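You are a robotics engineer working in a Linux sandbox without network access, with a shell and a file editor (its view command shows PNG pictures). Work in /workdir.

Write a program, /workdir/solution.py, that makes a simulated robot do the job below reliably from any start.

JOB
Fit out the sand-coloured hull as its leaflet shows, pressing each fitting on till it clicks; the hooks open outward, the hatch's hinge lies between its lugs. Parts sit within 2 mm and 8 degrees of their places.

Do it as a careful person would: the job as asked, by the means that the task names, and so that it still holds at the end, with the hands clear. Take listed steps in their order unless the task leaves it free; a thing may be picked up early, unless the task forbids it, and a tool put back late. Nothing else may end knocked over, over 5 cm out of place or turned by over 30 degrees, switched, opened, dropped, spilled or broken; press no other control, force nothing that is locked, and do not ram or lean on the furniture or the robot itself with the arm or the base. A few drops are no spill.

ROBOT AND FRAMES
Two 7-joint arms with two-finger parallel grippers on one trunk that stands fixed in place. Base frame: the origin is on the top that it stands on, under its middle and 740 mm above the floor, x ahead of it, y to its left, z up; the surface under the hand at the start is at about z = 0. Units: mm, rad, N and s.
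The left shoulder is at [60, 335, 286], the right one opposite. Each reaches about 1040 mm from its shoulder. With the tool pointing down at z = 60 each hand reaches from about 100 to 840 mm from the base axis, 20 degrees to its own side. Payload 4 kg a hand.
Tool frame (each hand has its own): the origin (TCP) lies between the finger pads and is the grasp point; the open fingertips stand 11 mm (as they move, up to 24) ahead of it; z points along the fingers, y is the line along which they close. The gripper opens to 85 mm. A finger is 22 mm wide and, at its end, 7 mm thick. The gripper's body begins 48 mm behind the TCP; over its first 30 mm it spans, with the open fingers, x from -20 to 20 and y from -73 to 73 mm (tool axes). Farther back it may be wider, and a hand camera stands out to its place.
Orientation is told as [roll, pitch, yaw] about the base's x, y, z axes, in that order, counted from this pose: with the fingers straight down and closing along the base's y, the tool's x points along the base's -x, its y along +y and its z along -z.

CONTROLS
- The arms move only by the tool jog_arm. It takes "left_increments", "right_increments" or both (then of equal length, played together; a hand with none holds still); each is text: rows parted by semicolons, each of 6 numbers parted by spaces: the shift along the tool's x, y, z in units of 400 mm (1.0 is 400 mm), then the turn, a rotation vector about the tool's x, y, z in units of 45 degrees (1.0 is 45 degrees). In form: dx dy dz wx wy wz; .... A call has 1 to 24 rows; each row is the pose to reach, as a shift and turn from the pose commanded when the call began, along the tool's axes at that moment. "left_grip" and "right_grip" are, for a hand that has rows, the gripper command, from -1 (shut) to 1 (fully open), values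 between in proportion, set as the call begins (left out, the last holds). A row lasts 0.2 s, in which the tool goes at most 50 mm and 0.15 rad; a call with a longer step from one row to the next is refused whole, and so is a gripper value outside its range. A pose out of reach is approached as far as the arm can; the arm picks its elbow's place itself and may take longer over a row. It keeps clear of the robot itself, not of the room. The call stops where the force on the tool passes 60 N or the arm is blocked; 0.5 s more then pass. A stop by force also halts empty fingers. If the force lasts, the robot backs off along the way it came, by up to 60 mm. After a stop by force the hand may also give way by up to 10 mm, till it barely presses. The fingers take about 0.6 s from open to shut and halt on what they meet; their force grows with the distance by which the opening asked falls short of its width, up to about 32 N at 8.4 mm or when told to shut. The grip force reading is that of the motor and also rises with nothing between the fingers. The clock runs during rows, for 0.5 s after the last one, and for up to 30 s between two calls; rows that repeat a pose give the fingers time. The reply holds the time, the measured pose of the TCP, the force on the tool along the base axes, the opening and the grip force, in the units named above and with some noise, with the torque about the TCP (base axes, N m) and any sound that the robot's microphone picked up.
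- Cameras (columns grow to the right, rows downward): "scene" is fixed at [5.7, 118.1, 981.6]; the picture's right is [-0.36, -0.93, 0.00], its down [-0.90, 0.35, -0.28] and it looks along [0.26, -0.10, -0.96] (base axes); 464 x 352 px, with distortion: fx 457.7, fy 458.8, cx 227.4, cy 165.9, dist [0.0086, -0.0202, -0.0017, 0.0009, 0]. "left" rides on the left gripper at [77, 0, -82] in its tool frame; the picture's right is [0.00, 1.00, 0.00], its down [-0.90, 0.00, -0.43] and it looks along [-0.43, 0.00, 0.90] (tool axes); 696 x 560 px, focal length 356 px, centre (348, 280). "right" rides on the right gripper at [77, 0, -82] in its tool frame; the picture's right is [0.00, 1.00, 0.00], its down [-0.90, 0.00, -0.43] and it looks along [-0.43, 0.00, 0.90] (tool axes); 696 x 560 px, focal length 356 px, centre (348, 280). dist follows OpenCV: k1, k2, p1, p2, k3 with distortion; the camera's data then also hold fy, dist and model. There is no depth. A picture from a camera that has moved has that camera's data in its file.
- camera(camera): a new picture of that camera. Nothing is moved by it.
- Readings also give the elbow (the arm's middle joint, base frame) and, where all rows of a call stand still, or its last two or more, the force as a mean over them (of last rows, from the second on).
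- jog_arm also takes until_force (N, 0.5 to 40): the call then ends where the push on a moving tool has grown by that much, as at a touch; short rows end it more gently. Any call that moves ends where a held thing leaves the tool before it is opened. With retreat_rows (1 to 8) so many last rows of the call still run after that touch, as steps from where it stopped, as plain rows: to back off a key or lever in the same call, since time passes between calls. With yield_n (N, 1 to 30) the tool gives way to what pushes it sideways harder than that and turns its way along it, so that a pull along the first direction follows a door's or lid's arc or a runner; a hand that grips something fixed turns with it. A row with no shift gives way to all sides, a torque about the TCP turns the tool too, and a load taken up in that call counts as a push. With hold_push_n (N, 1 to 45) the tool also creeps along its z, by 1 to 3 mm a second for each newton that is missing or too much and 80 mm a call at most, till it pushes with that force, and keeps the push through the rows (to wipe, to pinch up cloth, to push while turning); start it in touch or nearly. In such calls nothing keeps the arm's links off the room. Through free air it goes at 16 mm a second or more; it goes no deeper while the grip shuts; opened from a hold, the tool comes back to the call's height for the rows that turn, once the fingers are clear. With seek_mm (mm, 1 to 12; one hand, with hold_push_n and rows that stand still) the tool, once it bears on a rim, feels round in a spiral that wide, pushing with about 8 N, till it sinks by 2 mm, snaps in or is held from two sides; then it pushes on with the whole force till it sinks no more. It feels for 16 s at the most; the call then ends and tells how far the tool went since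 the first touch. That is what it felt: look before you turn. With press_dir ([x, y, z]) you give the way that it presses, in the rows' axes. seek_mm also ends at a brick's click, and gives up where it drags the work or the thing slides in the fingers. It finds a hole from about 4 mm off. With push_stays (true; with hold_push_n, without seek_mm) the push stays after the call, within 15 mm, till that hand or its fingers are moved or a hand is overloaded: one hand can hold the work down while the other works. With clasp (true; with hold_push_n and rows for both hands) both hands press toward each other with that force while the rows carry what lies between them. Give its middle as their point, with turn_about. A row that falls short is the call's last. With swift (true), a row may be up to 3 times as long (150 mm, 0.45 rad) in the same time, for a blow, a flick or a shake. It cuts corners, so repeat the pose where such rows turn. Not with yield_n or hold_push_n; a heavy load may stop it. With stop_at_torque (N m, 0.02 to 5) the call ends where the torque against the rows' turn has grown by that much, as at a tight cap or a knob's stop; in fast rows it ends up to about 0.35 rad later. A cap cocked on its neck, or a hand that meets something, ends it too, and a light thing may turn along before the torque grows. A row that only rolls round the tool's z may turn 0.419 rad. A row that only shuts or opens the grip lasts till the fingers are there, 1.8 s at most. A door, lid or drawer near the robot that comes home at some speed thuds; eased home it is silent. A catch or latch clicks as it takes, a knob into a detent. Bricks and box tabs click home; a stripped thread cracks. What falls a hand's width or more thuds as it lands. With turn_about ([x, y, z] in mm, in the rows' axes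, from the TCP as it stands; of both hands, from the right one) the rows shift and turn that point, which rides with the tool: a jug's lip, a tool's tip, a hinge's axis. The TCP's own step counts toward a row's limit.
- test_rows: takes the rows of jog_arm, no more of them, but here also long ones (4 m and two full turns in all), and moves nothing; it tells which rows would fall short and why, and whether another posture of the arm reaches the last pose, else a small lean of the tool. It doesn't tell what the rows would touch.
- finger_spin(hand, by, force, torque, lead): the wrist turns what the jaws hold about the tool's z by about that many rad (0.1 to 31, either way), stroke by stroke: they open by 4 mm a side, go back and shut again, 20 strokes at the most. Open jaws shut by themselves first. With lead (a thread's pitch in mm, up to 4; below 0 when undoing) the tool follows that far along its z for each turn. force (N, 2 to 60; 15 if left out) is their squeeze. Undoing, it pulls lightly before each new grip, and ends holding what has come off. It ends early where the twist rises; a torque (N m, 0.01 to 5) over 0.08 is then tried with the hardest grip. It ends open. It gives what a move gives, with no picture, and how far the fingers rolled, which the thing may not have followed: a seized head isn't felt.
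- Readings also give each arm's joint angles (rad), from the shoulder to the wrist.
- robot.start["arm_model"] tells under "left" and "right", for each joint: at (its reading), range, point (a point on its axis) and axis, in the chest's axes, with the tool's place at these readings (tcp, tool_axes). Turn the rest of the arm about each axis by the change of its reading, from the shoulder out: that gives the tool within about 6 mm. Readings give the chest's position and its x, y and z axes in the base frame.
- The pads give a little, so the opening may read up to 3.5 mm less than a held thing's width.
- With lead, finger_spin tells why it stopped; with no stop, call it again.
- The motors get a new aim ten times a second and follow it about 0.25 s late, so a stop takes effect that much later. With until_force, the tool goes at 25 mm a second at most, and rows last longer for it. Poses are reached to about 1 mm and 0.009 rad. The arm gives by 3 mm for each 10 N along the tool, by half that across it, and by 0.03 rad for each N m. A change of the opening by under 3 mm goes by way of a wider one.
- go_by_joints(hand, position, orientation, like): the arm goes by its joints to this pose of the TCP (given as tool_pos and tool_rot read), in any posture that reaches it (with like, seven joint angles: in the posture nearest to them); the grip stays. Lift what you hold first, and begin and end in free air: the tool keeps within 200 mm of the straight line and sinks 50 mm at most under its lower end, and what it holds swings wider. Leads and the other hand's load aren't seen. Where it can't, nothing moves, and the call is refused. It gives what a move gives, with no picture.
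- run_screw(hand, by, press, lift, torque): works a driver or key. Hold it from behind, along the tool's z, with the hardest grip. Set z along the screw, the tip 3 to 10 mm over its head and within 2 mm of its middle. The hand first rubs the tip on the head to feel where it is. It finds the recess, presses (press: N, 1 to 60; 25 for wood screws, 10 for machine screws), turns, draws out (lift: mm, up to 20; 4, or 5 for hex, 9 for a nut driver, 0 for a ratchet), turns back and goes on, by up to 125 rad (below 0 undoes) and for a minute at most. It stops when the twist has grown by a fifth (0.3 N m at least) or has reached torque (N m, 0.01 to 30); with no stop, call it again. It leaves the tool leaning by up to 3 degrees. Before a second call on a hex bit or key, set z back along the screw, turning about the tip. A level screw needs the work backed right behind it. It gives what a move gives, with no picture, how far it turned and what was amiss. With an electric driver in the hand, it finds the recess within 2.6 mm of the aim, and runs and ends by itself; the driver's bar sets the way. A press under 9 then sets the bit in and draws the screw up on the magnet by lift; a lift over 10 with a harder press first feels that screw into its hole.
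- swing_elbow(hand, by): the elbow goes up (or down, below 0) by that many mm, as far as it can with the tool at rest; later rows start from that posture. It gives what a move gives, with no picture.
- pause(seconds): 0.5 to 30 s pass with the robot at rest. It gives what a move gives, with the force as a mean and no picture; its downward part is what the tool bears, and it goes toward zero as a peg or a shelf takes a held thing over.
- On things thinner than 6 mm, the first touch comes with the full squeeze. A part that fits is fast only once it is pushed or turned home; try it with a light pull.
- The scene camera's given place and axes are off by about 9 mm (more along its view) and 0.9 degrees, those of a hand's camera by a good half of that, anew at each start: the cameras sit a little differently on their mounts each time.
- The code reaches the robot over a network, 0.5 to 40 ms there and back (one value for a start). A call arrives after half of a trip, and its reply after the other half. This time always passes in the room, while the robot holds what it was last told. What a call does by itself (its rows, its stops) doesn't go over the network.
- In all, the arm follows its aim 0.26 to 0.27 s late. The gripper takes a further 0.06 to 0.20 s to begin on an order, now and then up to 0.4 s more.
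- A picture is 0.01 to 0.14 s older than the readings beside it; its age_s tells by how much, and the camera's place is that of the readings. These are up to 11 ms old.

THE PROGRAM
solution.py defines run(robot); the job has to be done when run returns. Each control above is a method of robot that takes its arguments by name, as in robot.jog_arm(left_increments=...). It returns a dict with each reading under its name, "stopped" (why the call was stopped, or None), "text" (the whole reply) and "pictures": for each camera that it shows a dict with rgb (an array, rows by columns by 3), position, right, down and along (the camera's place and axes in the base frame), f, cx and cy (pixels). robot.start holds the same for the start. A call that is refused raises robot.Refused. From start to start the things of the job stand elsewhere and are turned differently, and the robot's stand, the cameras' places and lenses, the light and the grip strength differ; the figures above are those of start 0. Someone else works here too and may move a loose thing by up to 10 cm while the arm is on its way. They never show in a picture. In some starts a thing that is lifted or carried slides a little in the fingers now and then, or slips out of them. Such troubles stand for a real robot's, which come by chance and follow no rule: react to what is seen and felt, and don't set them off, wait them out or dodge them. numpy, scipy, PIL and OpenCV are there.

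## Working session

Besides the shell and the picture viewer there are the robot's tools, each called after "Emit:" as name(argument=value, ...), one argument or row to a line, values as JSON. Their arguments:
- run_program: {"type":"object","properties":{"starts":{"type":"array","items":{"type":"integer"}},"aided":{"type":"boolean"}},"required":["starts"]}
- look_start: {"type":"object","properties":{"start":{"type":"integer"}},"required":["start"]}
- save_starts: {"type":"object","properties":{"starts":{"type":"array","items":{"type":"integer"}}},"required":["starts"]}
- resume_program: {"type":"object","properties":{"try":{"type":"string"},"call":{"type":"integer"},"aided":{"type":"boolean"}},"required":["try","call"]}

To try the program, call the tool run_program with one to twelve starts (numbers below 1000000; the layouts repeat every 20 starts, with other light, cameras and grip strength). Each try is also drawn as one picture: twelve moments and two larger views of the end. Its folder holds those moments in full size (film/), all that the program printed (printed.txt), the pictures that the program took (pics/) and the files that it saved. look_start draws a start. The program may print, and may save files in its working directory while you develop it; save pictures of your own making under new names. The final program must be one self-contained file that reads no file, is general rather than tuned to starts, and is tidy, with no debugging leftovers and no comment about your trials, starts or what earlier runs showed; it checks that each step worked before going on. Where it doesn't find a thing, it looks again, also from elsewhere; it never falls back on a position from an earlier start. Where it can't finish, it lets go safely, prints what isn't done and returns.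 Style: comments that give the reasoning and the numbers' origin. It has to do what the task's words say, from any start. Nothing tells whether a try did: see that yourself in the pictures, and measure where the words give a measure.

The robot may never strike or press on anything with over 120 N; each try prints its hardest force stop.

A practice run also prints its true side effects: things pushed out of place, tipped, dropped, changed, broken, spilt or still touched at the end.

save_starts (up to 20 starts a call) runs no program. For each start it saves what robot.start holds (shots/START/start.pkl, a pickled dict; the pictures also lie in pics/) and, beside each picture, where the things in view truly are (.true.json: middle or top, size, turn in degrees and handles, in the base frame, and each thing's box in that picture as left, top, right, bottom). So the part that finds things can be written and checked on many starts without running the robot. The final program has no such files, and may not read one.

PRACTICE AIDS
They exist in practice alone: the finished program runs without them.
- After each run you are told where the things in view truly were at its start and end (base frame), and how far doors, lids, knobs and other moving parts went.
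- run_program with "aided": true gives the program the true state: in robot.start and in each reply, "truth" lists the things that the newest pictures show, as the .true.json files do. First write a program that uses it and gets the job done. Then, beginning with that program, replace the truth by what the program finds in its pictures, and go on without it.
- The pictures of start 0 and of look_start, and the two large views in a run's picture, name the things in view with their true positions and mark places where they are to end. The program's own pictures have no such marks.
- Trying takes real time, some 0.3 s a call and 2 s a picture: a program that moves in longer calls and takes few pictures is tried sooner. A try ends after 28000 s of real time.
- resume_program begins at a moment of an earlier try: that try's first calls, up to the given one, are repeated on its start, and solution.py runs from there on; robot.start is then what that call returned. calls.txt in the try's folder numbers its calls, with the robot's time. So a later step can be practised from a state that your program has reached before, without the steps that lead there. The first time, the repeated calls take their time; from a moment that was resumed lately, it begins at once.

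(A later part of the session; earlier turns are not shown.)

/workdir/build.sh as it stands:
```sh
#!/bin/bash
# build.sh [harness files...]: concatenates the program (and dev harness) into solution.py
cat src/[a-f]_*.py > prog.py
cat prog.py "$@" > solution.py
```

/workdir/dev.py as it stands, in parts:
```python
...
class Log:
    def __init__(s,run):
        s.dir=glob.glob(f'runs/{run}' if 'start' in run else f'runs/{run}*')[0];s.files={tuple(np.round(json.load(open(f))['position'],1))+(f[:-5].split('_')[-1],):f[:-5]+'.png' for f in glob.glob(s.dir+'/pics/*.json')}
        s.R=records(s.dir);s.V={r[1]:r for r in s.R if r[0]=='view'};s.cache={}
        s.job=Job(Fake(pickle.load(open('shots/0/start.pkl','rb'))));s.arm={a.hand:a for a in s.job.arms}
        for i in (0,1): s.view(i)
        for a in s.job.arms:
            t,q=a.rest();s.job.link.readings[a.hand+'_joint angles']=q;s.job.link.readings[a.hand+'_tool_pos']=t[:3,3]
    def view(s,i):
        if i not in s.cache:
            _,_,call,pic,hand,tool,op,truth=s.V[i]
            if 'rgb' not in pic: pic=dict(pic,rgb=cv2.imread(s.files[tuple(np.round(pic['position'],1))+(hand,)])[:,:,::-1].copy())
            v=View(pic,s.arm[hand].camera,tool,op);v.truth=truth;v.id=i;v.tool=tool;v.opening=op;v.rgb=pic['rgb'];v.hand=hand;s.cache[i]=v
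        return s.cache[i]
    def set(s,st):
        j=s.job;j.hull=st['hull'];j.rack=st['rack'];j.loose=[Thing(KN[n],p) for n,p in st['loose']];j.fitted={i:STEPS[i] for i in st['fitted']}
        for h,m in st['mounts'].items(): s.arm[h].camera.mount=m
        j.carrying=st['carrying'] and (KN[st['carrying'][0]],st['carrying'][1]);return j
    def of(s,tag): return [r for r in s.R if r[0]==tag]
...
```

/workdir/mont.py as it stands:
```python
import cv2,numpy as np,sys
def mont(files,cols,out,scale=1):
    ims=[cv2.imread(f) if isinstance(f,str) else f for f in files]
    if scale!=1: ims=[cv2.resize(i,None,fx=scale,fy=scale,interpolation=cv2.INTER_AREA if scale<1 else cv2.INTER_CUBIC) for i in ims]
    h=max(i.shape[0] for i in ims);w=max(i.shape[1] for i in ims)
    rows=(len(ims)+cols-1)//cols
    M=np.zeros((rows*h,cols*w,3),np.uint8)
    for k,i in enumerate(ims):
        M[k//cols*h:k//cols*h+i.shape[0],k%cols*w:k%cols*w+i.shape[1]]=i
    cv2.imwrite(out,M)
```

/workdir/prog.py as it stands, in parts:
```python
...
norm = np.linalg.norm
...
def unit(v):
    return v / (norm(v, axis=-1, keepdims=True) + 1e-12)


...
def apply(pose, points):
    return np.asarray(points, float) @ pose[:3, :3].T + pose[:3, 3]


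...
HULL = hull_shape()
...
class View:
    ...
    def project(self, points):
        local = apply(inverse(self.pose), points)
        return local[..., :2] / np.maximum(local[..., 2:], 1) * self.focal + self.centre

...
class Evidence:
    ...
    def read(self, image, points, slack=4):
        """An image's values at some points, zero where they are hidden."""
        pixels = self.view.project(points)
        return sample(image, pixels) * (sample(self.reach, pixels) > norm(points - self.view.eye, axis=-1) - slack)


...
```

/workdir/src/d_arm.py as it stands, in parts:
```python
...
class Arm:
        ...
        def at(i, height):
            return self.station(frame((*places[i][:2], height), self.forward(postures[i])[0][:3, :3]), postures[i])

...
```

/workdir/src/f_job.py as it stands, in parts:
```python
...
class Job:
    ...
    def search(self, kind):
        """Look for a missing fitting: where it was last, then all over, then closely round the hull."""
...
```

```bash
cd /workdir; ./build.sh; grep -n "" runs/021_start2/trace.txt | sed -n '/\[12[0-9][0-9]\]/,$p' | cut -c1-230 | head -120; cat m1.py
```

```text
318:[1205] study [285, 286, 287] 0.7s hull [414.74 113.77  -0.28] 0.12 rack [275.1 250.2] n 1
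319:[1205]     + mud flap [306.7 250.9   6.6] err [-0.3 -0.1  0.6] yaw -10/171 tilt 100/100
320:[1205] plan 0.2s left DOWN [215.7  13.9   2.2] z[0.5  0.87 0.  ] x[-0. -0.  1.] w 22.0 tip [-1.5  0.  22.5] tilt 11/0 cam [0.5 0.9 0. ] spare 14 8 cost 0.44 0.25 q3 0.0 0.0
321:[1209]    pickview 288 m 0.78 a 0.97
322:[1217]    measure 289 w 22.0 m 0.86 a 0.98 [-0.48 -0.06 -0.33 -0.02  2.57  0.13] err [-0.2  0.4  1.5] yaw -17/172 tilt 98/99 hull [-0.2  -0.19]
323:[1224]    measure 290 w 22.0 m 0.86 a 0.99 [-0.25  0.01  0.35  0.02 -0.03 -0.02] err [-0.2 -0.   0.9] yaw -124/-98 tilt 90/92 hull [0. 0.]
324:[1226]    >> jog_arm stopped in row 1 (left hand): the force on the tool changed by as much as was asked; the commanded pose now lies on the row's line, as far along as the tool got
325:[1228]    -> False
326:[1228] == attempt mud flap [-52.  152.6  16. ] setbacks 1 t 2587.2
327:[1238] study [291, 292, 293] 1.0s hull [413.74 114.04  -0.28] -0.10 rack [274.8 250.6] n 1
328:[1238]     + mud flap [225.3  30.1   2.6] err [0.3 0.1 0.6] yaw -32/-120 tilt 90/90
329:[1238] plan 0.8s left DOWN [225.   30.   -0.2] z[0. 0. 1.] x[ 0.5  -0.87  0.  ] w 22.0 tip [ 4.9  0.  22.7] tilt 40/50 cam [ 0.3 -0.6 -0.8] spare 14 8 cost 0.41 0.07 q3 -0.7 0.0
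330:[1243]    pickview 294 m 0.91 a 0.94
331:[1249]    measure 295 w 21.7 m 0.88 a 0.98 [-0.03 -0.04  0.12  0.06 -1.61 -0.08] err [0.2 0.9 0.8] yaw -116/17 tilt 88/90 hull [-0.01  0.29]
332:[1254]    measure 296 w 21.7 m 0.86 a 0.96 [-0.37 -0.02  0.67  0.01 -1.57  0.04] err [-0.2  0.1  1. ] yaw -60/120 tilt 2/1 hull [0. 0.]
333:[1256]    >> jog_arm stopped in row 1 (left hand): the force on the tool changed by as much as was asked; the commanded pose now lies on the row's line, as far along as the tool got
334:[1258]    -> False
335:[1258] == attempt mud flap [-52.  152.6  16. ] setbacks 1 t 2640.8
336:[1268] study [297, 298, 299] 0.6s hull [413.74 114.09  -0.28] -0.12 rack [274.8 250.3] n 1
337:[1268]     + mud flap [226.1  28.3  19.4] err [0.1 0.3 0.4] yaw 119/120 tilt 4/4
338:[1268] plan 0.4s left seat w 22.0 tip [ 0.   0.  13.5] tilt 4/0 cam [-0. -1.  0.] spare 14 4 cost 0.00 0.21 q3 0.0 0.0
339:[1272]    pickview 300 m 0.91 a 0.93
340:[1280]    measure 301 w 21.9 m 0.84 a 0.98 [-0.82  0.07 -0.69 -0.06 -1.88  0.01] err [ 0.  -0.1  1.6] yaw 120/120 tilt 6/4 hull [0. 0.]
341:[1288]    measure 302 w 21.9 m 0.64 a 0.89 [-0.11  0.01  0.05  0.   -0.11  0.01] err [ 0.3 -0.3  0.9] yaw 90/90 tilt 0/2 hull [0.72 0.11]
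342:[1291]    push 6 {} foot [-51.73 153.07  22.2 ] F [0.  2.3 4.4]
343:[1294]    measure 303 w 21.9 m 0.47 a 0.81 [ 0.16 -0.02  0.32  0.02  0.7   0.01] err [-0.1  0.4  1.4] yaw 90/90 tilt 1/2 hull [-0.15  0.26]
344:[1298]    push 6 {} foot [-51.57 152.66  22.39] F [-0.3 -0.5  5.5]
345:[1301]    measure 304 w 21.9 m 0.39 a 0.80 [-0.04 -0.04  0.08  0.03  0.02  0.02] err [0.  0.3 0.9] yaw 90/90 tilt 0/1 hull [0.47 0.01]
346:[1303]    push 6 {} foot [-51.61 152.83  22.31] F [-0.8  1.5  5.5]
347:[1304]    >> jog_arm the left tool went since the first touch: [-0.3, 1.5, -2.3]
348:[1304]    >> jog_arm stopped in row 2 (left hand): it sank and bears again, or is held from two sides; the commanded pose is now the measured one
349:[1304]    push 10 {'rows': 2, 'seek_mm': 3} foot [-51.94 153.72  19.92] F [ 0.1 -0.2 -0.1]
350:[1305]    push 14 {} foot [-51.82 153.54  19.52] F [-2.   0.8 13.8]
351:[1307] XX attempt Setback it lies askew in the fingers
352:[1315]    measure 306 w 21.9 m 0.84 a 0.98 [-1.11  0.11 -0.26 -0.14 -3.09  0.05] err [-0.  -0.5  1.2] yaw 150/150 tilt 3/2 hull [0. 0.]
353:[1317]    >> jog_arm stopped in row 1 (left hand): the force on the tool changed by as much as was asked; the commanded pose now lies on the row's line, as far along as the tool got
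354:[1319] == attempt mud flap [-52.  152.6  16. ] setbacks 2 t 2727.7
355:[1329] study [307, 308, 309] 0.6s hull [414.77 114.47  -0.28] -0.03 rack [274.4 250.5] n 1
356:[1329]     + mud flap [225.7  29.6  18.7] err [-0.3  0.6 -0.3] yaw 150/150 tilt 0/0
357:[1329] plan 0.7s right seat w 22.0 tip [ 7.4  0.  14.8] tilt 10/10 cam [-0.  -1.  -0.2] spare 14 8 cost 0.00 0.07 q3 0.0 0.0
358:[1334]    pickview 310 m 0.92 a 0.95
359:[1342]    measure 311 w 22.1 m 0.86 a 0.99 [-0.75  0.25 -0.52 -0.11 -1.48  0.01] err [-1.1 -0.  -0.1] yaw 150/150 tilt 2/0 hull [0. 0.]
360:[1350]    measure 312 w 22.1 m 0.62 a 0.84 [ 1.08 -0.05  0.2   0.15  2.56 -0.19] err [-0.6  0.9 -0.5] yaw 90/90 tilt 3/2 hull [0. 0.]
361:[1353] XX attempt Setback the right arm was stopped on its way
362:[1361]    measure 313 w 22.1 m 0.86 a 0.98 [-1.06  0.07 -0.26  0.01 -2.54 -0.02] err [ 0.5 -0.  -0.3] yaw -60/-60 tilt 2/1 hull [0. 0.]
363:[1363]    >> jog_arm stopped in row 1 (right hand): the force on the tool changed by as much as was asked; the commanded pose now lies on the row's line, as far along as the tool got
364:[1365] == attempt mud flap [-52.  152.6  16. ] setbacks 3 t 2797.7
365:[1375] study [314, 315, 316] 1.1s hull [414.77 114.47  -0.28] -0.03 rack [275.1 250. ] n 1
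366:[1375]     + mud flap [224.1  31.3  18.7] err [ 0.1  0.3 -0.3] yaw 120/-60 tilt 0/0
367:[1375] plan 0.5s right seat w 22.0 tip [-0.8  0.  18.2] tilt 10/10 cam [-0.  -1.  -0.2] spare 14 4 cost 0.00 0.21 q3 0.0 0.0
368:[1379]    pickview 317 m 0.91 a 0.92
369:[1387]    measure 318 w 21.9 m 0.86 a 0.97 [-0.92  0.29  0.04 -0.24 -1.63 -0.01] err [ 0.7 -1.3 -0.1] yaw 120/-60 tilt 2/0 hull [0. 0.]
370:[1395]    measure 319 w 21.9 m 0.63 a 0.78 [ 0.46  0.11  0.23 -0.02  1.29 -0.15] err [-0.3  0.4 -0.6] yaw -90/90 tilt 2/2 hull [0. 0.]
371:[1398] XX attempt Setback the right arm was stopped on its way
372:[1406]    measure 320 w 21.9 m 0.84 a 0.99 [-0.6  -0.08 -0.03  0.13 -1.33 -0.06] err [-0.6  0.4 -0.4] yaw -90/90 tilt 1/1 hull [0. 0.]
373:[1408]    >> jog_arm stopped in row 1 (right hand): the force on the tool changed by as much as was asked; the commanded pose now lies on the row's line, as far along as the tool got
374:[1410] == attempt mud flap [-52.  152.6  16. ] setbacks 4 t 2867.8
375:[1420] study [321, 322, 323] 0.7s hull [414.77 114.47  -0.28] -0.03 rack [275. 250.] n 1
376:[1420]     + mud flap [225.   28.9  18.5] err [ 0.  -0.1 -0.5] yaw 90/90 tilt 0/0
377:[1420] plan 0.5s right seat w 22.0 tip [ 6.9  0.  17.8] tilt 10/10 cam [-0.  -1.  -0.2] spare 14 8 cost 0.00 0.07 q3 0.0 0.0
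378:[1425]    pickview 324 m 0.93 a 0.95
379:[1432]    measure 325 w 22.1 m 0.87 a 0.98 [-0.74  0.31 -0.11 -0.22 -1.43  0.14] err [-0.6  0.4 -0.3] yaw 90/90 tilt 2/0 hull [0. 0.]
380:[1440]    measure 326 w 22.1 m 0.55 a 0.82 [-0.23  0.03 -0.07  0.01 -0.53 -0.05] err [-0.6  1.2  0.1] yaw 90/90 tilt 0/2 hull [0. 0.]
381:[1443] XX attempt Setback the right arm was stopped on its way
382:[1451]    measure 327 w 22.1 m 0.87 a 0.98 [ 0.29 -0.01  0.09  0.03  0.62  0.04] err [0.8 0.8 0.1] yaw 30/30 tilt 0/2 hull [0. 0.]
383:[1453]    >> jog_arm stopped in row 1 (right hand): the force on the tool changed by as much as was asked; the commanded pose now lies on the row's line, as far along as the tool got
384:[1455] == attempt mud flap [-52.  152.6  16. ] setbacks 5 t 2942.7
385:[1465] study [328, 329, 330] 0.9s hull [414.82 117.34  -0.28] 0.01 rack [275.2 250.1] n 1
386:[1465]     + mud flap [224.   29.3  18.6] err [ 0.   0.3 -0.4] yaw 30/30 tilt 0/0
387:[1465] plan 0.3s left seat w 22.0 tip [-1.   0.  16.7] tilt 10/10 cam [-0.   1.  -0.2] spare 14 4 cost 0.00 0.21 q3 0.0 0.0
388:[1470]    pickview 331 m 0.93 a 0.94
389:[1476]    measure 332 w 22.2 m 0.86 a 0.97 [-0.69 -0.04 -0.16  0.06 -1.08 -0.11] err [-0.4 -0.1 -0.2] yaw 30/30 tilt 1/0 hull [0. 0.]
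390:[1484]    measure 333 w 22.2 m 0.69 a 0.98 [ 0.28  0.06  0.08 -0.09  0.71  0.04] err [ 0.2 -1.3 -0.1] yaw 90/90 tilt 1/1 hull [0. 0.]
391:[1488]    push 6 {} foot [-51.67 152.29  25.77] F [-2.2  0.1  6.2]
392:[1491]    measure 334 w 22.2 m 0.58 a 0.98 [-0.53  0.05 -0.04 -0.07 -1.28  0.06] err [ 0.2 -0.4  0.2] yaw 90/90 tilt 2/0 hull [0. 0.]
393:[1495]    push 6 {} foot [-51.32 151.89  26.54] F [-1.  -0.8  8.3]
394:[1498]    measure 335 w 22.2 m 0.72 a 0.99 [-0.18 -0.11 -0.    0.08 -0.35  0.02] err [ 0.2 -0.6  0.8] yaw 90/90 tilt 1/1 hull [0. 0.]
395:[1502]    push 6 {} foot [-51.52 151.87  26.84] F [-0.9 -0.9  7.4]
396:[1503]    >> jog_arm the left tool went since the first touch: [1.2, -3.5, -6.2]
397:[1503]    >> jog_arm stopped in row 2 (left hand): it sank and bears again, or is held from two sides; the commanded pose is now the measured one
398:[1503]    push 10 {'rows': 2, 'seek_mm': 3} foot [-50.2  148.76  20.81] F [-0.3  1.3 -0.1]
399:[1506]    measure 336 w 22.2 m 0.65 a 0.99 [-0.11  0.02  0.   -0.04 -0.22 -0.03] err [-0.1 -0.9  0.2] yaw 90/90 tilt 0/2 hull [0. 0.]
400:[1508]    push 6 {} foot [-51.22 152.33  23.22] F [-0.3 -0.3  5.5]
401:[1509]    >> jog_arm the left tool went since the first touch: [-2.2, -1.3, -5.8]
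402:[1509]    >> jog_arm stopped in row 2 (left hand): it sank and bears again, or is held from two sides; the commanded pose is now the measured one
403:[1509]    push 10 {'rows': 2, 'seek_mm': 3} foot [-52.45 148.82  17.75] F [ 1.7 -0.7  0.7]
404:[1510]    push 14 {} foot [-52.01 148.84  16.78] F [-2.5  0.4 12.9]
405:[1511]    >> pause heard: snap
406:[1512]    measure 337 w 22.2 m 0.50 a 1.00 [ 0.   -0.09  3.07  0.09 -1.61 -0.06] err [ 0.3 -0.8 -3.1] yaw 94/94 tilt 6/2 hull [0. 0.]
407:[1513]    >> jog_arm heard: pop
408:[1515]    PRESS mud flap
409:[1520]    >> jog_arm heard: snap
410:[1520]    push 12 {} foot [-55.18 151.3   33.93] F [-1.8  0.4 11.3]
411:[1523]    sits True [338] m 0.78 a 0.96 mud flap [0.51 0.79 0.87] err [ 0.5  0.2 -0. ] yaw -90/91 tilt 1/0
412:[1523]    -> True
413:[1542]    sits True [339, 340] m 0.88 a 0.77 mud flap [0.17 1.29 0.84] err [0.4 0.3 0.5] yaw -89/91 tilt 1/0
414:[1542]    sits True [339, 340] m 0.89 a 0.78 mud flap [0.19 1.53 0.21] err [0.4 0.5 0.4] yaw -90/-90 tilt 0/0
415:[1542]    sits True [339, 340] m 0.79 a 0.89 mud flap [0.3  0.44 1.35] err [0.6 0.4 0.3] yaw -91/-91 tilt 1/0
416:[1542]    sits True [339, 340] m 0.95 a 0.86 mud flap [0.25 0.88 0.91] err [0.6 0.5 0.4] yaw -91/90 tilt 1/0
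417:[1542]    sits True [339, 340] m 0.87 a 0.85 tow hook [0.78 1.04 1.86] err [ 0.7 -0.2  1.2] yaw -89/-90 tilt 2/0
418:[1542]    sits True [339, 340] m 0.87 a 0.90 tow hook [0.63 1.22 1.96] err [ 0.6 -0.2  1.3] yaw -90/-90 tilt 2/0
419:[1542]    sits True [339, 340] m 0.79 a 0.81 stowage box [0.57 0.85 2.67] err [0.5 0.7 0.2] yaw -90/89 tilt 3/0
420:[1542]    sits True [339, 340] m 0.73 a 0.81 spare wheel [0.15 1.34 1.02] err [0.6 0.5 1.3] yaw -90/-12 tilt 1/0
421:[1542]    sits True [339, 340] m 0.77 a 0.88 hatch cover [0.25 1.28 1.46] err [0.4 0.5 0.3] yaw -89/-89 tilt 1/0
422:[1542]    sits True [339, 340] m 0.84 a 0.91 armour plate [0.17 1.7  0.37] err [0.5 0.4 1. ] yaw -90/90 tilt 0/0
423:[1543] END real 3628 sim 3107.5 ['snap', 'snap', 'snap', 'snap', 'snap', 'snap', 'snap', 'snap', 'snap', 'pop', 'snap', 'snap', 'pop', 'snap'] {'go_by_joints': 1461, 'pause': 240, 'camera': 394, 'jog_arm': 359}
from dev import *
L=Log(sys.argv[1]);ids=[int(a) for a in sys.argv[2:]]
ims=[]
for _,i,st in L.of('measure'):
    if i not in ids: continue
    j=L.set(st);v=L.view(i);kind,held=j.carrying
    class A: 
        tool=v.tool;opening=v.opening
        def view(s): return v
    try: j.measure(A())
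    except Setback as e: print(i,e)
    p=v.tool@j.carrying[1]
    ims.append(draw(v,[(kind.shape,p,j.solids()),(HULL,j.hull,j.solids(HULL)+kind.shape.at(p))],scale=2.5,crop=(apply(p,kind.shape.middle),125)))
cv2.imwrite('v/a.png',np.vstack([np.hstack(ims[k:k+3]+[ims[0]*0]*(3-len(ims[k:k+3]))) for k in range(0,len(ims),3)]))
```

```bash
cd /workdir; python3 m1.py 021_start2 303 305 312 326 333 336; python3 - <<'E'
from dev import *
L=Log('021_start2')
for i in (290,297,303,305,307,312,319,326,328,333,336,339):
    v=L.V[i]
    print(i,[(t['name'],t['centre'],t['yaw'],t.get('tilt')) for t in v[7] if 'hull' in t['name']][:1])
E
```

```text
305 it lies askew in the fingers
290 [('large sand-coloured hull', [415.0, 115.0, 36.0], -90.0, 0)]
297 [('large sand-coloured hull', [415.0, 115.0, 36.0], -90.0, 0)]
303 [('large sand-coloured hull', [415.0, 115.0, 36.0], -90.0, 0)]
305 [('large sand-coloured hull', [414.0, 116.0, 36.0], -90.0, 0)]
307 [('large sand-coloured hull', [415.0, 119.0, 40.0], -90.0, 1)]
312 [('large sand-coloured hull', [415.0, 119.0, 40.0], -90.0, 1)]
319 [('large sand-coloured hull', [415.0, 119.0, 40.0], -90.0, 1)]
326 [('large sand-coloured hull', [415.0, 118.0, 40.0], -90.0, 1)]
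328 [('large sand-coloured hull', [415.0, 118.0, 40.0], -90.0, 1)]
333 [('large sand-coloured hull', [415.0, 118.0, 40.0], -90.0, 1)]
336 [('large sand-coloured hull', [415.0, 115.0, 36.0], -90.0, 0)]
339 [('large sand-coloured hull', [414.0, 116.0, 36.0], -90.0, 0)]
```

View /workdir/v/a.png

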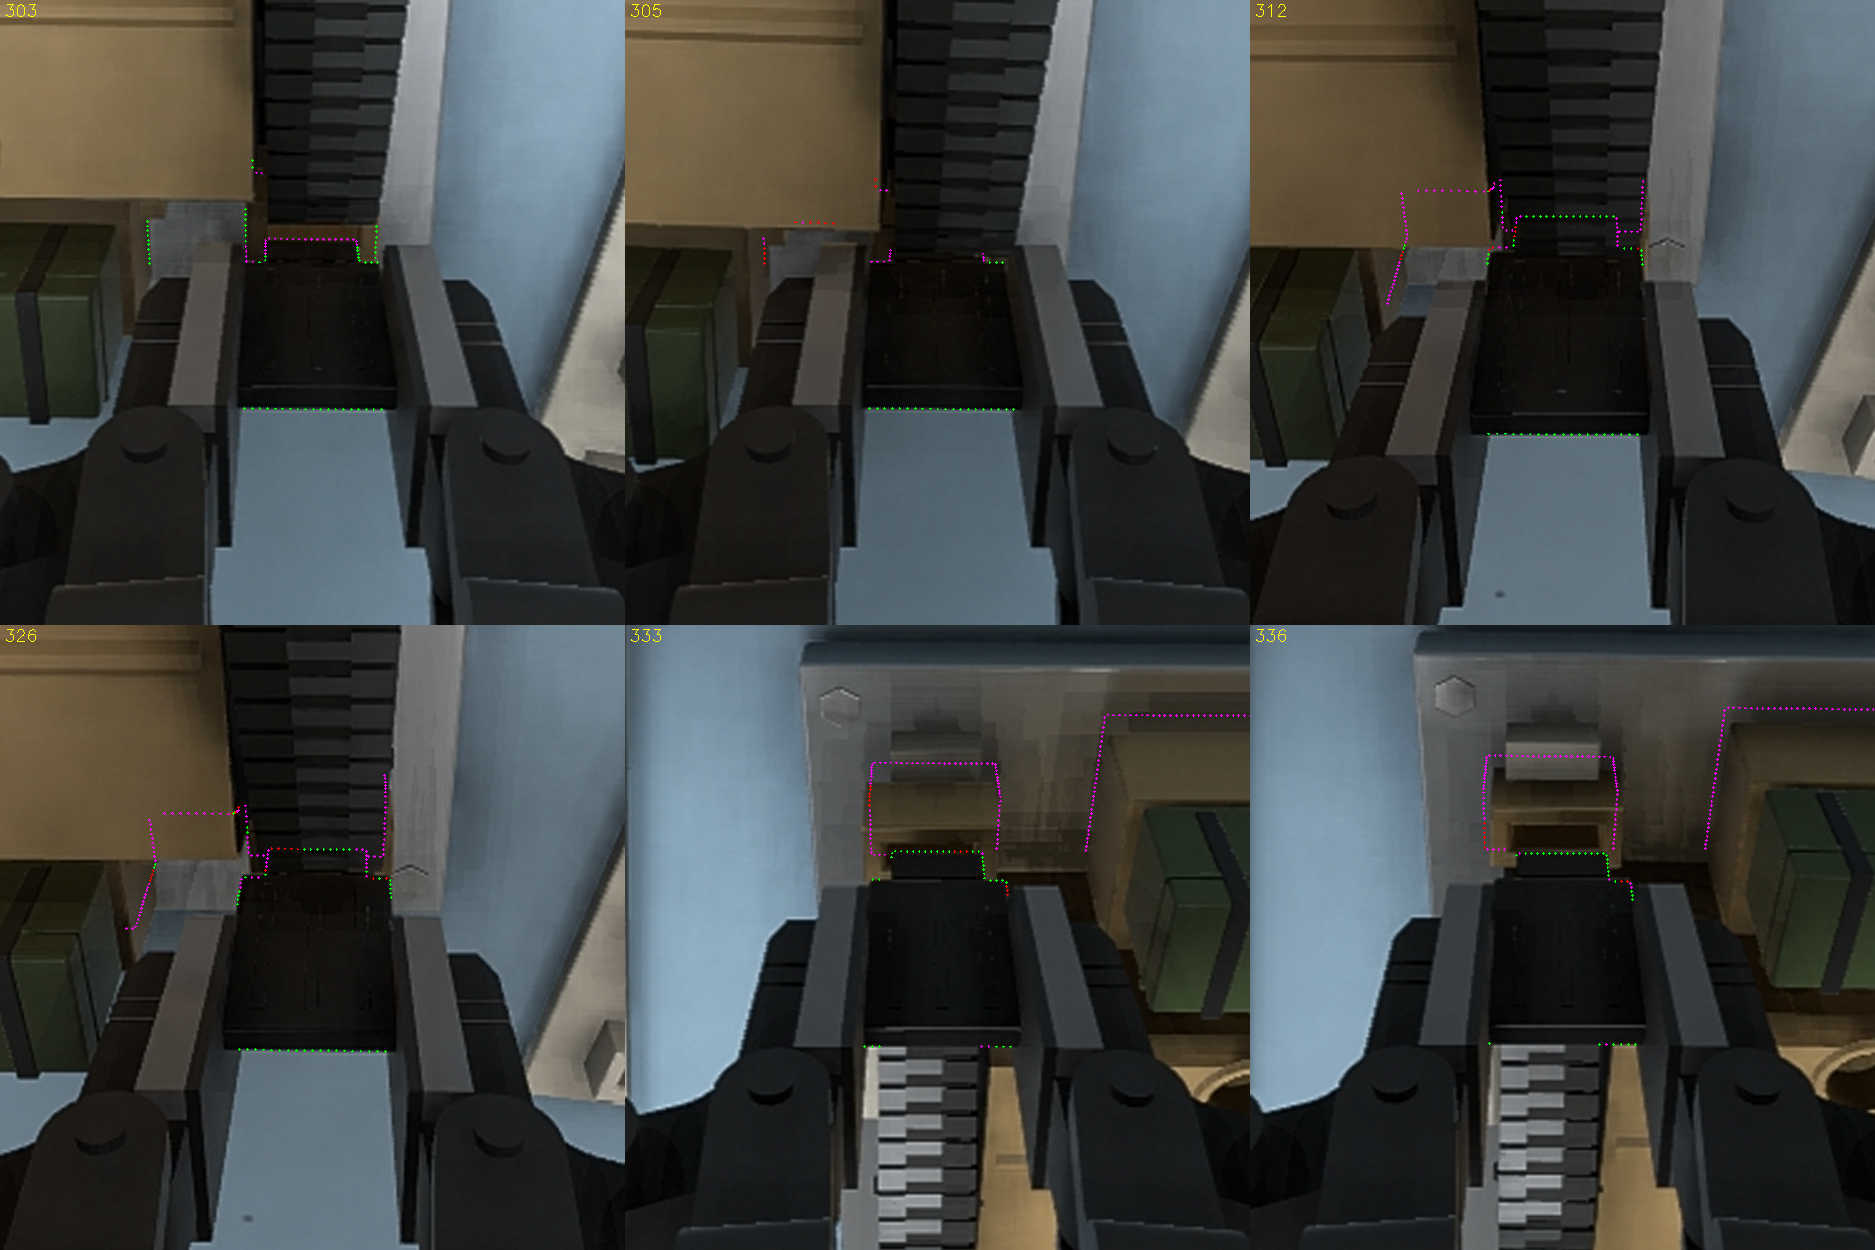

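```bash
cd /workdir; cat > st1.py <<'E'
import re,glob,sys
for f in sorted(glob.glob('runs/*/trace.txt')):
    run=f.split('/')[1]
    if run[:3]<sys.argv[1]: continue
    txt=open(f).read()
    for blk in txt.split('== attempt ')[1:]:
        head=blk.split('\n')[0]
        if not re.search(sys.argv[2],head): continue
        m=re.search(r'plan \S+ (\w+) seat w (\S+) tip (\[.*?\]) tilt (\S+) cam (\[.*?\])',blk)
        if not m or 'FORCED' in blk: continue
        pushes=re.findall(r'push (\d+) (\{.*?\}) foot (\[.*?\]|None)|heard: (\w+)|(PRESS)|XX attempt \w+ (.*)',blk)
        s=' '.join((p[0]+('s' if 'seek' in p[1] else '')+':'+(p[2].strip('[]').split() or ['-'])[-1][:4]) if p[0] else p[3] or p[4] or 'XX '+p[5][:20] for p in pushes)
        if len(sys.argv)>3 and re.match(r'snap 6:\S+$',s): continue
        print(run,re.sub(r'\s+',' ',head.split(' setb')[0])[-17:],m[1][0],'tip',re.sub(r'\s+',' ',m[3]),m[4],re.sub(r'\s+',' ',m[5]),'|',s)
E
python3 st1.py 018 'flap.*152'
```

```text
018_start1 [ 52. 152.6 16. ] l tip [ 7.8 0. 18.7] 18/20 [ 0. -0.9 -0.3] | snap 6:16.0
018_start1 [-52. 152.6 16. ] l tip [ 5.4 0. 18.6] 12/10 [-0. 1. -0.2] | snap 6:15.4
018_start10 [ 52. 152.6 16. ] r tip [ 7.9 0. 20.8] 29/30 [ 0. -0.9 -0.5] | XX it found no way ther snap
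018_start10 [ 52. 152.6 16. ] r tip [ 8.7 0. 19.5] 39/30 [-0. 0.9 0.5] | pop snap 6:26.1 pop PRESS XX the fingers cannot g
018_start10 [ 52. 152.6 16. ] r tip [ 7.9 0. 20.8] 30/30 [0. 0.9 0.5] | snap pop snap 6:19.9 pop PRESS XX the fingers cannot g
018_start10 [ 52. 152.6 16. ] r tip [ 6.4 0. 23.4] 30/30 [-0. 0.9 0.5] | snap pop snap 6:17.4
018_start10 [-52. 152.6 16. ] r tip [ 7.9 0. 20.8] 29/30 [-0. 0.9 0.5] | snap 6:14.6
018_start11 [ 52. 152.6 16. ] l tip [ 6.7 0. 19.2] 12/10 [-0. 1. 0.2] | snap 6:15.2
018_start11 [-52. 152.6 16. ] l tip [ 0. -1.7 32. ] 10/10 [-1. -0. -0.2] | 6:19.3 snap 14:13.3
018_start19 [ 52. 152.6 16. ] r tip [ 6. 0. 16.5] 1/0 [-0. 1. -0.] | snap 6:16.4
018_start19 [-52. 152.6 16. ] r tip [ 6. 0. 16.5] 1/0 [-0. 1. -0.] | snap 6:15.8
018_start4 [ 52. 152.6 16. ] l tip [ 6.7 0. 19.2] 11/10 [-0. 1. 0.2] | snap 6:15.8
018_start4 [-52. 152.6 16. ] l tip [-5.4 0. 18.6] 11/10 [-0. 1. -0.2] | snap 6:16.5
018_start5 [ 52. 152.6 16. ] l tip [ 0.6 0. 20.9] 19/20 [-0. 0.9 -0.3] | snap 6:16.3
018_start5 [-52. 152.6 16. ] l tip [ 0. -1.7 32. ] 10/10 [-1. -0. -0.2] | 6:18.3 14:12.5 PRESS snap 12:17.4
021_start12 [ 52. 152.6 16. ] l tip [ 0. 1.4 32.1] 10/10 [-1. 0. -0.2] | snap 6:15.6
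021_start12 [-52. 152.6 16. ] r tip [ 0. 0. 13.5] 0/0 [ 0. 1. -0.] | 6:21.8 6:21.4 6:21.4 10s:20.6 6:21.5 pop 10s:21.7 XX it does not go on
021_start12 [-52. 152.6 16. ] r tip [ 6. 0. 16.5] 0/0 [-0. -1. 0.] | snap 6:15.9 pop PRESS snap 12:36.3 PRESS 12:None PRESS 12:None PRESS 12:None PRESS 12:None PRESS 12:None PRESS 12:None
021_start13 [ 52. 152.6 16. ] l tip [ 0. 1.3 32.6] 10/10 [ 1. -0. 0.2] | snap 6:15.9
021_start15 [ 52. 152.6 16. ] r tip [ 2.1 0. 16.7] 20/20 [-0. -0.9 -0.3] | snap 6:16.7 pop PRESS snap 12:38.7
021_start15 [-52. 152.6 16. ] r tip [ 0. 0. 16.5] 0/0 [ 0. 1. -0.] | 6:18.9 snap 14:16.8 pop PRESS snap 12:36.8 pop PRESS snap 12:None
021_start16 [ 52. 152.6 16. ] r tip [ 0. 0. 16.5] 0/0 [ 0. 1. -0.] | 6:19.8 14:17.7 PRESS snap 12:36.9
021_start16 [-52. 152.6 16. ] l tip [ 1. 0. 16.7] 10/10 [-0. -1. -0.2] | 6:18.7 14:17.9 XX it lies askew in the
021_start16 [-52. 152.6 16. ] r tip [ 0. 0. 12.] 0/0 [-0. -1. 0.] | snap XX it slipped out of th
021_start2 [ 52. 152.6 16. ] r tip [ 8.7 0. 19.5] 30/30 [0. 0.9 0.5] | snap 6:16.1 pop PRESS snap 12:40.7
021_start2 [-52. 152.6 16. ] l tip [ 0. 0. 13.5] 4/0 [-0. -1. 0.] | 6:22.2 6:22.3 6:22.3 10s:19.9 14:19.5 XX it lies askew in the
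021_start2 [-52. 152.6 16. ] r tip [ 7.4 0. 14.8] 10/10 [-0. -1. -0.2] | XX the right arm was st
021_start2 [-52. 152.6 16. ] r tip [-0.8 0. 18.2] 10/10 [-0. -1. -0.2] | XX the right arm was st
021_start2 [-52. 152.6 16. ] r tip [ 6.9 0. 17.8] 10/10 [-0. -1. -0.2] | XX the right arm was st
021_start2 [-52. 152.6 16. ] l tip [-1. 0. 16.7] 10/10 [-0. 1. -0.2] | 6:25.7 6:26.5 6:26.8 10s:20.8 6:23.2 10s:17.7 14:16.7 snap pop PRESS snap 12:33.9
```

```bash
cd /workdir; cat > q1.py <<'E'
from dev import *
ims=[]
for run in ('021_start2','021_start15','021_start16','018_start5'):
    L=Log(run);st=L.of('studied')[0][-1];j=L.set(L.of('studied')[-1][-1])
    P=apply(j.hull,[-40,140,30])
    c=[]
    for i,r in L.V.items():
        eye=np.array(r[3]['position']);al=np.array(r[3]['along']);d=eye-P
        if norm(d)<230 and -unit(d)@al>0.75 and d[1]>20: c.append((norm(d)-1.0*d[1]+0.8*d[2],i))
    for _,i in sorted(c)[:3]:
        v=L.view(i);u=v.project(P);r=60
        x,y=np.int32(np.clip(u,r,np.array([696,560])-r))
        im=cv2.resize((255*(v.rgb[y-r:y+r,x-r:x+r,::-1]/255.)**0.6).astype(np.uint8),None,fx=4,fy=4,interpolation=cv2.INTER_CUBIC)
        for s in HULL.at(j.hull):
            if s.high[1]>j.hull[1,3]+135 and s.low[1]>j.hull[1,3]+130 and s.colour=='sand' and len(s.corners)==8:
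                q=(v.project(s.corners)-[x-r,y-r]+.5)*4
                for a in range(8):
                    for b in (1,2,4):
                        if not a&b: cv2.line(im,tuple(np.int32(q[a])),tuple(np.int32(q[a|b])),(0,255,255),1)
        cv2.putText(im,f'{run} {i}',(4,16),0,.55,(0,0,255),1);ims.append(im)
cv2.imwrite('v/a.png',np.vstack([np.hstack(ims[k:k+4]) for k in range(0,12,4)]))
E
python3 q1.py
```

```text
(no output)
```

View /workdir/v/a.png

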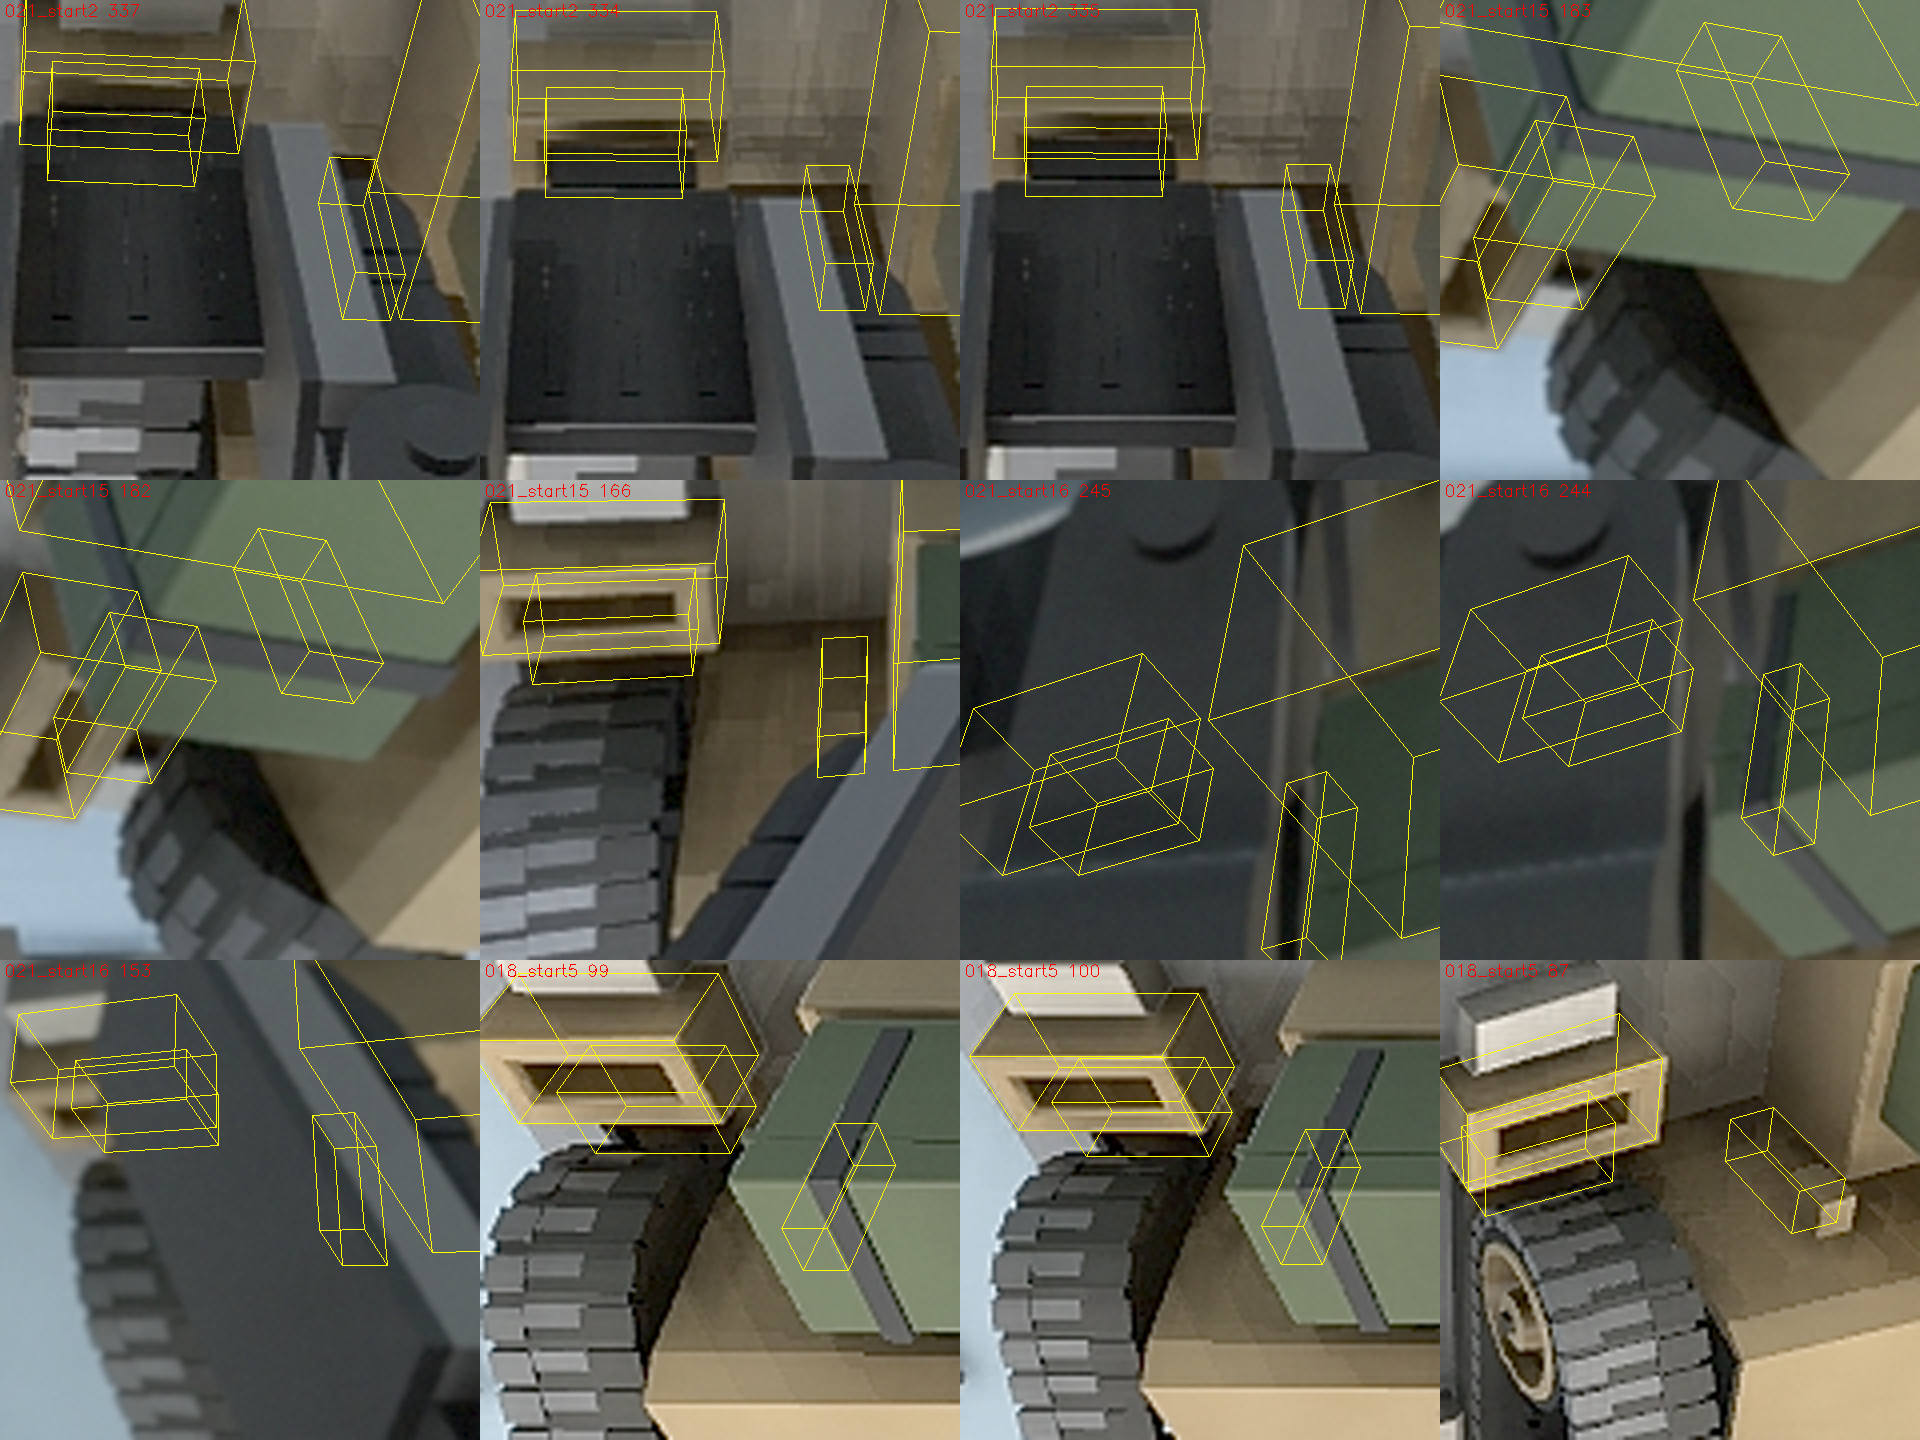

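```bash
cd /workdir; sed -n '/\[2[89][0-9]\]/,/\[4[4-9][0-9]\]/p' runs/021_start3/trace.txt | grep -v "stopped in row 1" | cut -c1-200 | head -60;  sed -n '/\[7[2-9][0-9]\]/,/\[83[0-9]\]/p' runs/021_start3/trace.txt | grep -v "stopped in row 1" | cut -c1-200
```

```text
[283]    measure 64 w 29.8 m 0.87 a 0.98 [ 0.33 -0.16 -0.87  0.09 -3.02 -0.  ] err [-0.1 -0.3  1. ] yaw 14/-28 tilt 3/0 hull [0. 0.]
[287]    FORCED drop at [ -14. -124.   75.]
[288] XX attempt Dropped forced
[288] == attempt spare wheel [   0.   -124.62   52.  ] setbacks 1 t 654.9
[288]    SEARCH spare wheel [401.66 -60.48  74.92]
[298] study [65, 66, 67] 1.3s hull [415.44  63.72   0.04] 0.00 rack [268.8 212.3] n 8
[298]     + spare wheel [402.5 -90.   47.5] err [0.5 0.  0.5] yaw -78/35 tilt 93/90
[307] study [68, 69, 70] 1.1s hull [415.3   63.84   0.04] 0.02 rack [267.9 212.2] n 8
[307] plan 2.5s right seat w 30 tip [3.6 2.1 2.1] tilt 52/50 cam [-0.  -0.6 -0.8] spare 14 8 cost 0.25 0.24 q3 0.0 0.0
[326] calibrated right [ 1.59  7.74  2.24 -4.66 -4.74 -5.75] [415.5  63.7   0. ] z[0. 0. 1.] x[ 1.  0. -0.]
[332] XX attempt Setback it is no longer where it was
[332] == attempt spare wheel [   0.   -124.62   52.  ] setbacks 2 t 771.0
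[332]    SEARCH spare wheel [402.53 -89.99  47.49]
[344] study [78, 79, 80] 0.7s hull [415.35  63.95   0.04] 0.05 rack [268.  212.1] n 7
[368] study [81, 82, 83, 84, 85, 86, 87, 88] 6.5s hull [415.69  64.05   0.04] -0.08 rack [269.2 211.7] n 7
[368]     + stowage box [141.5 111.6  11.2] err [-0.5 -0.4  0.2] yaw 88/-92 tilt 0/0
[368]     + mud flap [269.7 230.4  26.2] err [-0.3  0.4 -0.8] yaw 87/-92 tilt 3/0
[368]     + mud flap [270.9 266.2  26.4] err [-0.1  0.2 -0.6] yaw 87/-92 tilt 2/0
[368]     + mud flap [268.6 194.1  26.1] err [-0.4  0.1 -0.9] yaw 87/-92 tilt 2/0
[368]     + mud flap [272.2 301.7  26.7] err [ 0.2 -0.3 -0.3] yaw 88/-92 tilt 0/0
[368]     + tow hook [285.4 143.5  24.9] err [0.4 0.5 0.9] yaw 142/144 tilt 1/0
[368]     + tow hook [218.2  15.9  19.2] err [ 0.2 -0.1  0.2] yaw 53/51 tilt 0/0
[377] study [89, 90, 91] 1.2s hull [415.22  63.97   0.04] -0.00 rack [268.4 211.6] n 7
[386] study [92, 93, 94] 1.4s hull [415.5   63.85   0.04] 0.01 rack [268.8 211.8] n 7
[386]     + tow hook [285.3 143.1  25.2] err [0.3 0.1 1.2] yaw 144/144 tilt 0/0
[395] study [95, 96, 97] 1.5s hull [415.45  63.86   0.04] -0.02 rack [269.  211.2] n 7
[395]     + mud flap [272.2 301.2  27.4] err [ 0.2 -0.8  0.4] yaw 88/-92 tilt 0/0
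[395]     + mud flap [268.8 193.5  27.2] err [-0.2 -0.5  0.2] yaw 88/-92 tilt 0/0
[395]     + tow hook [285.2 143.1  25.3] err [0.2 0.1 1.3] yaw 143/144 tilt 1/0
[395]     + mud flap [270.9 265.3  27. ] err [-0.1 -0.7 -0. ] yaw 88/-92 tilt 1/0
[395]     + mud flap [269.6 229.7  27. ] err [-0.4 -0.3  0. ] yaw 87/-92 tilt 1/0
[404] study [98, 99, 100] 1.2s hull [415.15  63.58   0.04] 0.03 rack [268.9 211. ] n 7
[413] study [101, 102, 103] 0.8s hull [415.54  63.81   0.04] 0.03 rack [268.5 211.8] n 7
[422] study [104, 105, 106] 0.7s hull [415.39  63.78   0.04] -0.03 rack [268.5 211. ] n 7
[422] XX attempt Setback it is not to be found
[422] == attempt spare wheel [   0.   -124.62   52.  ] setbacks 3 t 977.5
[422]    SEARCH spare wheel None
[446] study [107, 108, 109, 110, 111, 112, 113, 114] 8.9s hull [415.7   63.91   0.04] -0.09 rack [269.3 211.5] n 8
[722] study [164, 165, 166] 0.9s hull [415.14  64.46   0.04] 0.15 rack [268.8 212.2] n 5
[722]     + tow hook [309.8 -87.9   5.5] err [-0.2  0.1  0.5] yaw -114/-112 tilt 94/94
[731] study [167, 168, 169] 1.0s hull [415.1   64.2    0.04] 0.03 rack [268.2 212.5] n 5
[731]     + tow hook [309.8 -88.    5.6] err [-0.2 -0.   0.6] yaw -113/-112 tilt 94/94
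[731] plan 0.9s right DOWN [229.5 -63.9   6.6] z[ 0.    1.   -0.07] x[-1.  0.  0.] w 21 tip [ 4.5 -2.5 27.5] tilt 4/4 cam [ 0.   1.  -0.1] spare 14 8 cost 0.17 0.19 q3 0.0 0.0
[736]    pickview 170 m 0.66 a 0.89
[742]    measure 171 w 20.7 m 0.50 a 0.91 [-0.38 -0.88 -0.4   0.24 -0.08  0.88] err [ 0.5 -0.1 -0.1] yaw -113/-113 tilt 94/94 hull [-0.29 -0.07]
[746]    measure 172 w 20.7 m 0.55 a 0.89 [ 0.13 -0.26  0.31  0.02  1.1   0.45] err [-0.6 -1.1  0.2] yaw 179/180 tilt 93/94 hull [ 0.3  -0.12]
[750]    -> False
[750] == attempt tow hook [ -16.   -160.05   24.  ] setbacks 1 t 1566.8
[760] study [173, 174, 175] 0.8s hull [414.61  64.24   0.04] -0.21 rack [269.4 212.6] n 5
[760]     + tow hook [225.4 -44.8   5.6] err [-0.6  0.2  0.6] yaw 178/-180 tilt 94/94
[760] plan 0.5s right DOWN [220.5 -45.    0. ] z[0. 0. 1.] x[1. 0. 0.] w 21 tip [ 4.5  2.8 22. ] tilt 44/50 cam [ 0.   0.6 -0.8] spare 14 8 cost 0.47 0.16 q3 -1.1 0.0
[764]    pickview 176 m 0.64 a 0.82
[770] XX attempt Setback it lies askew in the fingers
[772] !! refused go_by_joints it found no way there; nothing moved {'hand': 'right', 'position': [235.55901321130528, -63.29124607543268, 97.3895002170976], 'like': [0.20575508823918343, 0.69431519272
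[773]    >> jog_arm stopped in row 3 (right hand): the force on the tool changed by as much as was asked; the commanded pose now lies on the row's line, as far along as the tool got
[775] == attempt tow hook [ -16.   -160.05   24.  ] setbacks 2 t 1613.3
[785] study [178, 179, 180] 1.0s hull [414.8   64.45   0.04] -0.10 rack [269.1 212.5] n 5
[785]     + tow hook [225.6 -45.7   5.6] err [-0.4  0.3  0.6] yaw 177/179 tilt 94/94
[785] plan 0.5s right DOWN [228.9 -42.8   0. ] z[0. 0. 1.] x[-0.87 -0.5   0.  ] w 21 tip [ 4.5  3.2 18.5] tilt 44/50 cam [ 0.3 -0.6 -0.8] spare 14 8 cost 0.43 0.08 q3 -1.1 0.0
[790]    pickview 181 m 0.57 a 0.81
[797] XX attempt Setback it lies askew in the fingers
[799] !! refused go_by_joints it found no way there; nothing moved {'hand': 'right', 'position': [235.75715018271612, -63.63442937677406, 93.80579166836759], 'like': [0.2045026988383647, 0.70624689603
[800]    >> jog_arm stopped in row 3 (right hand): the force on the tool changed by as much as was asked; the commanded pose now lies on the row's line, as far along as the tool got
[802] == attempt tow hook [ -16.   -160.05   24.  ] setbacks 3 t 1664.7
[813] study [183, 184, 185] 0.8s hull [415.24  64.     0.04] 0.04 rack [269. 212.] n 5
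[813]     + tow hook [225.4 -46.8   5.6] err [-0.6  0.2  0.6] yaw 176/178 tilt 94/94
[813] plan 0.4s right DOWN [220.5 -45.    0. ] z[0. 0. 1.] x[1. 0. 0.] w 21 tip [ 4.5  3.6 22.7] tilt 44/50 cam [ 0.   0.6 -0.8] spare 14 8 cost 0.42 0.14 q3 -1.1 0.0
[817]    pickview 186 m 0.59 a 0.82
[823] XX attempt Setback it lies askew in the fingers
[824] !! refused go_by_joints it found no way there; nothing moved {'hand': 'right', 'position': [225.0012493578305, -23.113765183031276, 50.032287826784135], 'like': [1.2762928335180073, 1.0620219775
[825]    >> jog_arm stopped in row 2 (right hand): the force on the tool changed by as much as was asked; the commanded pose now lies on the row's line, as far along as the tool got
[827] == attempt tow hook [ -16.   -160.05   24.  ] setbacks 4 t 1709.8
[838] study [188, 189, 190] 1.1s hull [414.81  63.82   0.04] -0.15 rack [269.2 211.6] n 5
```

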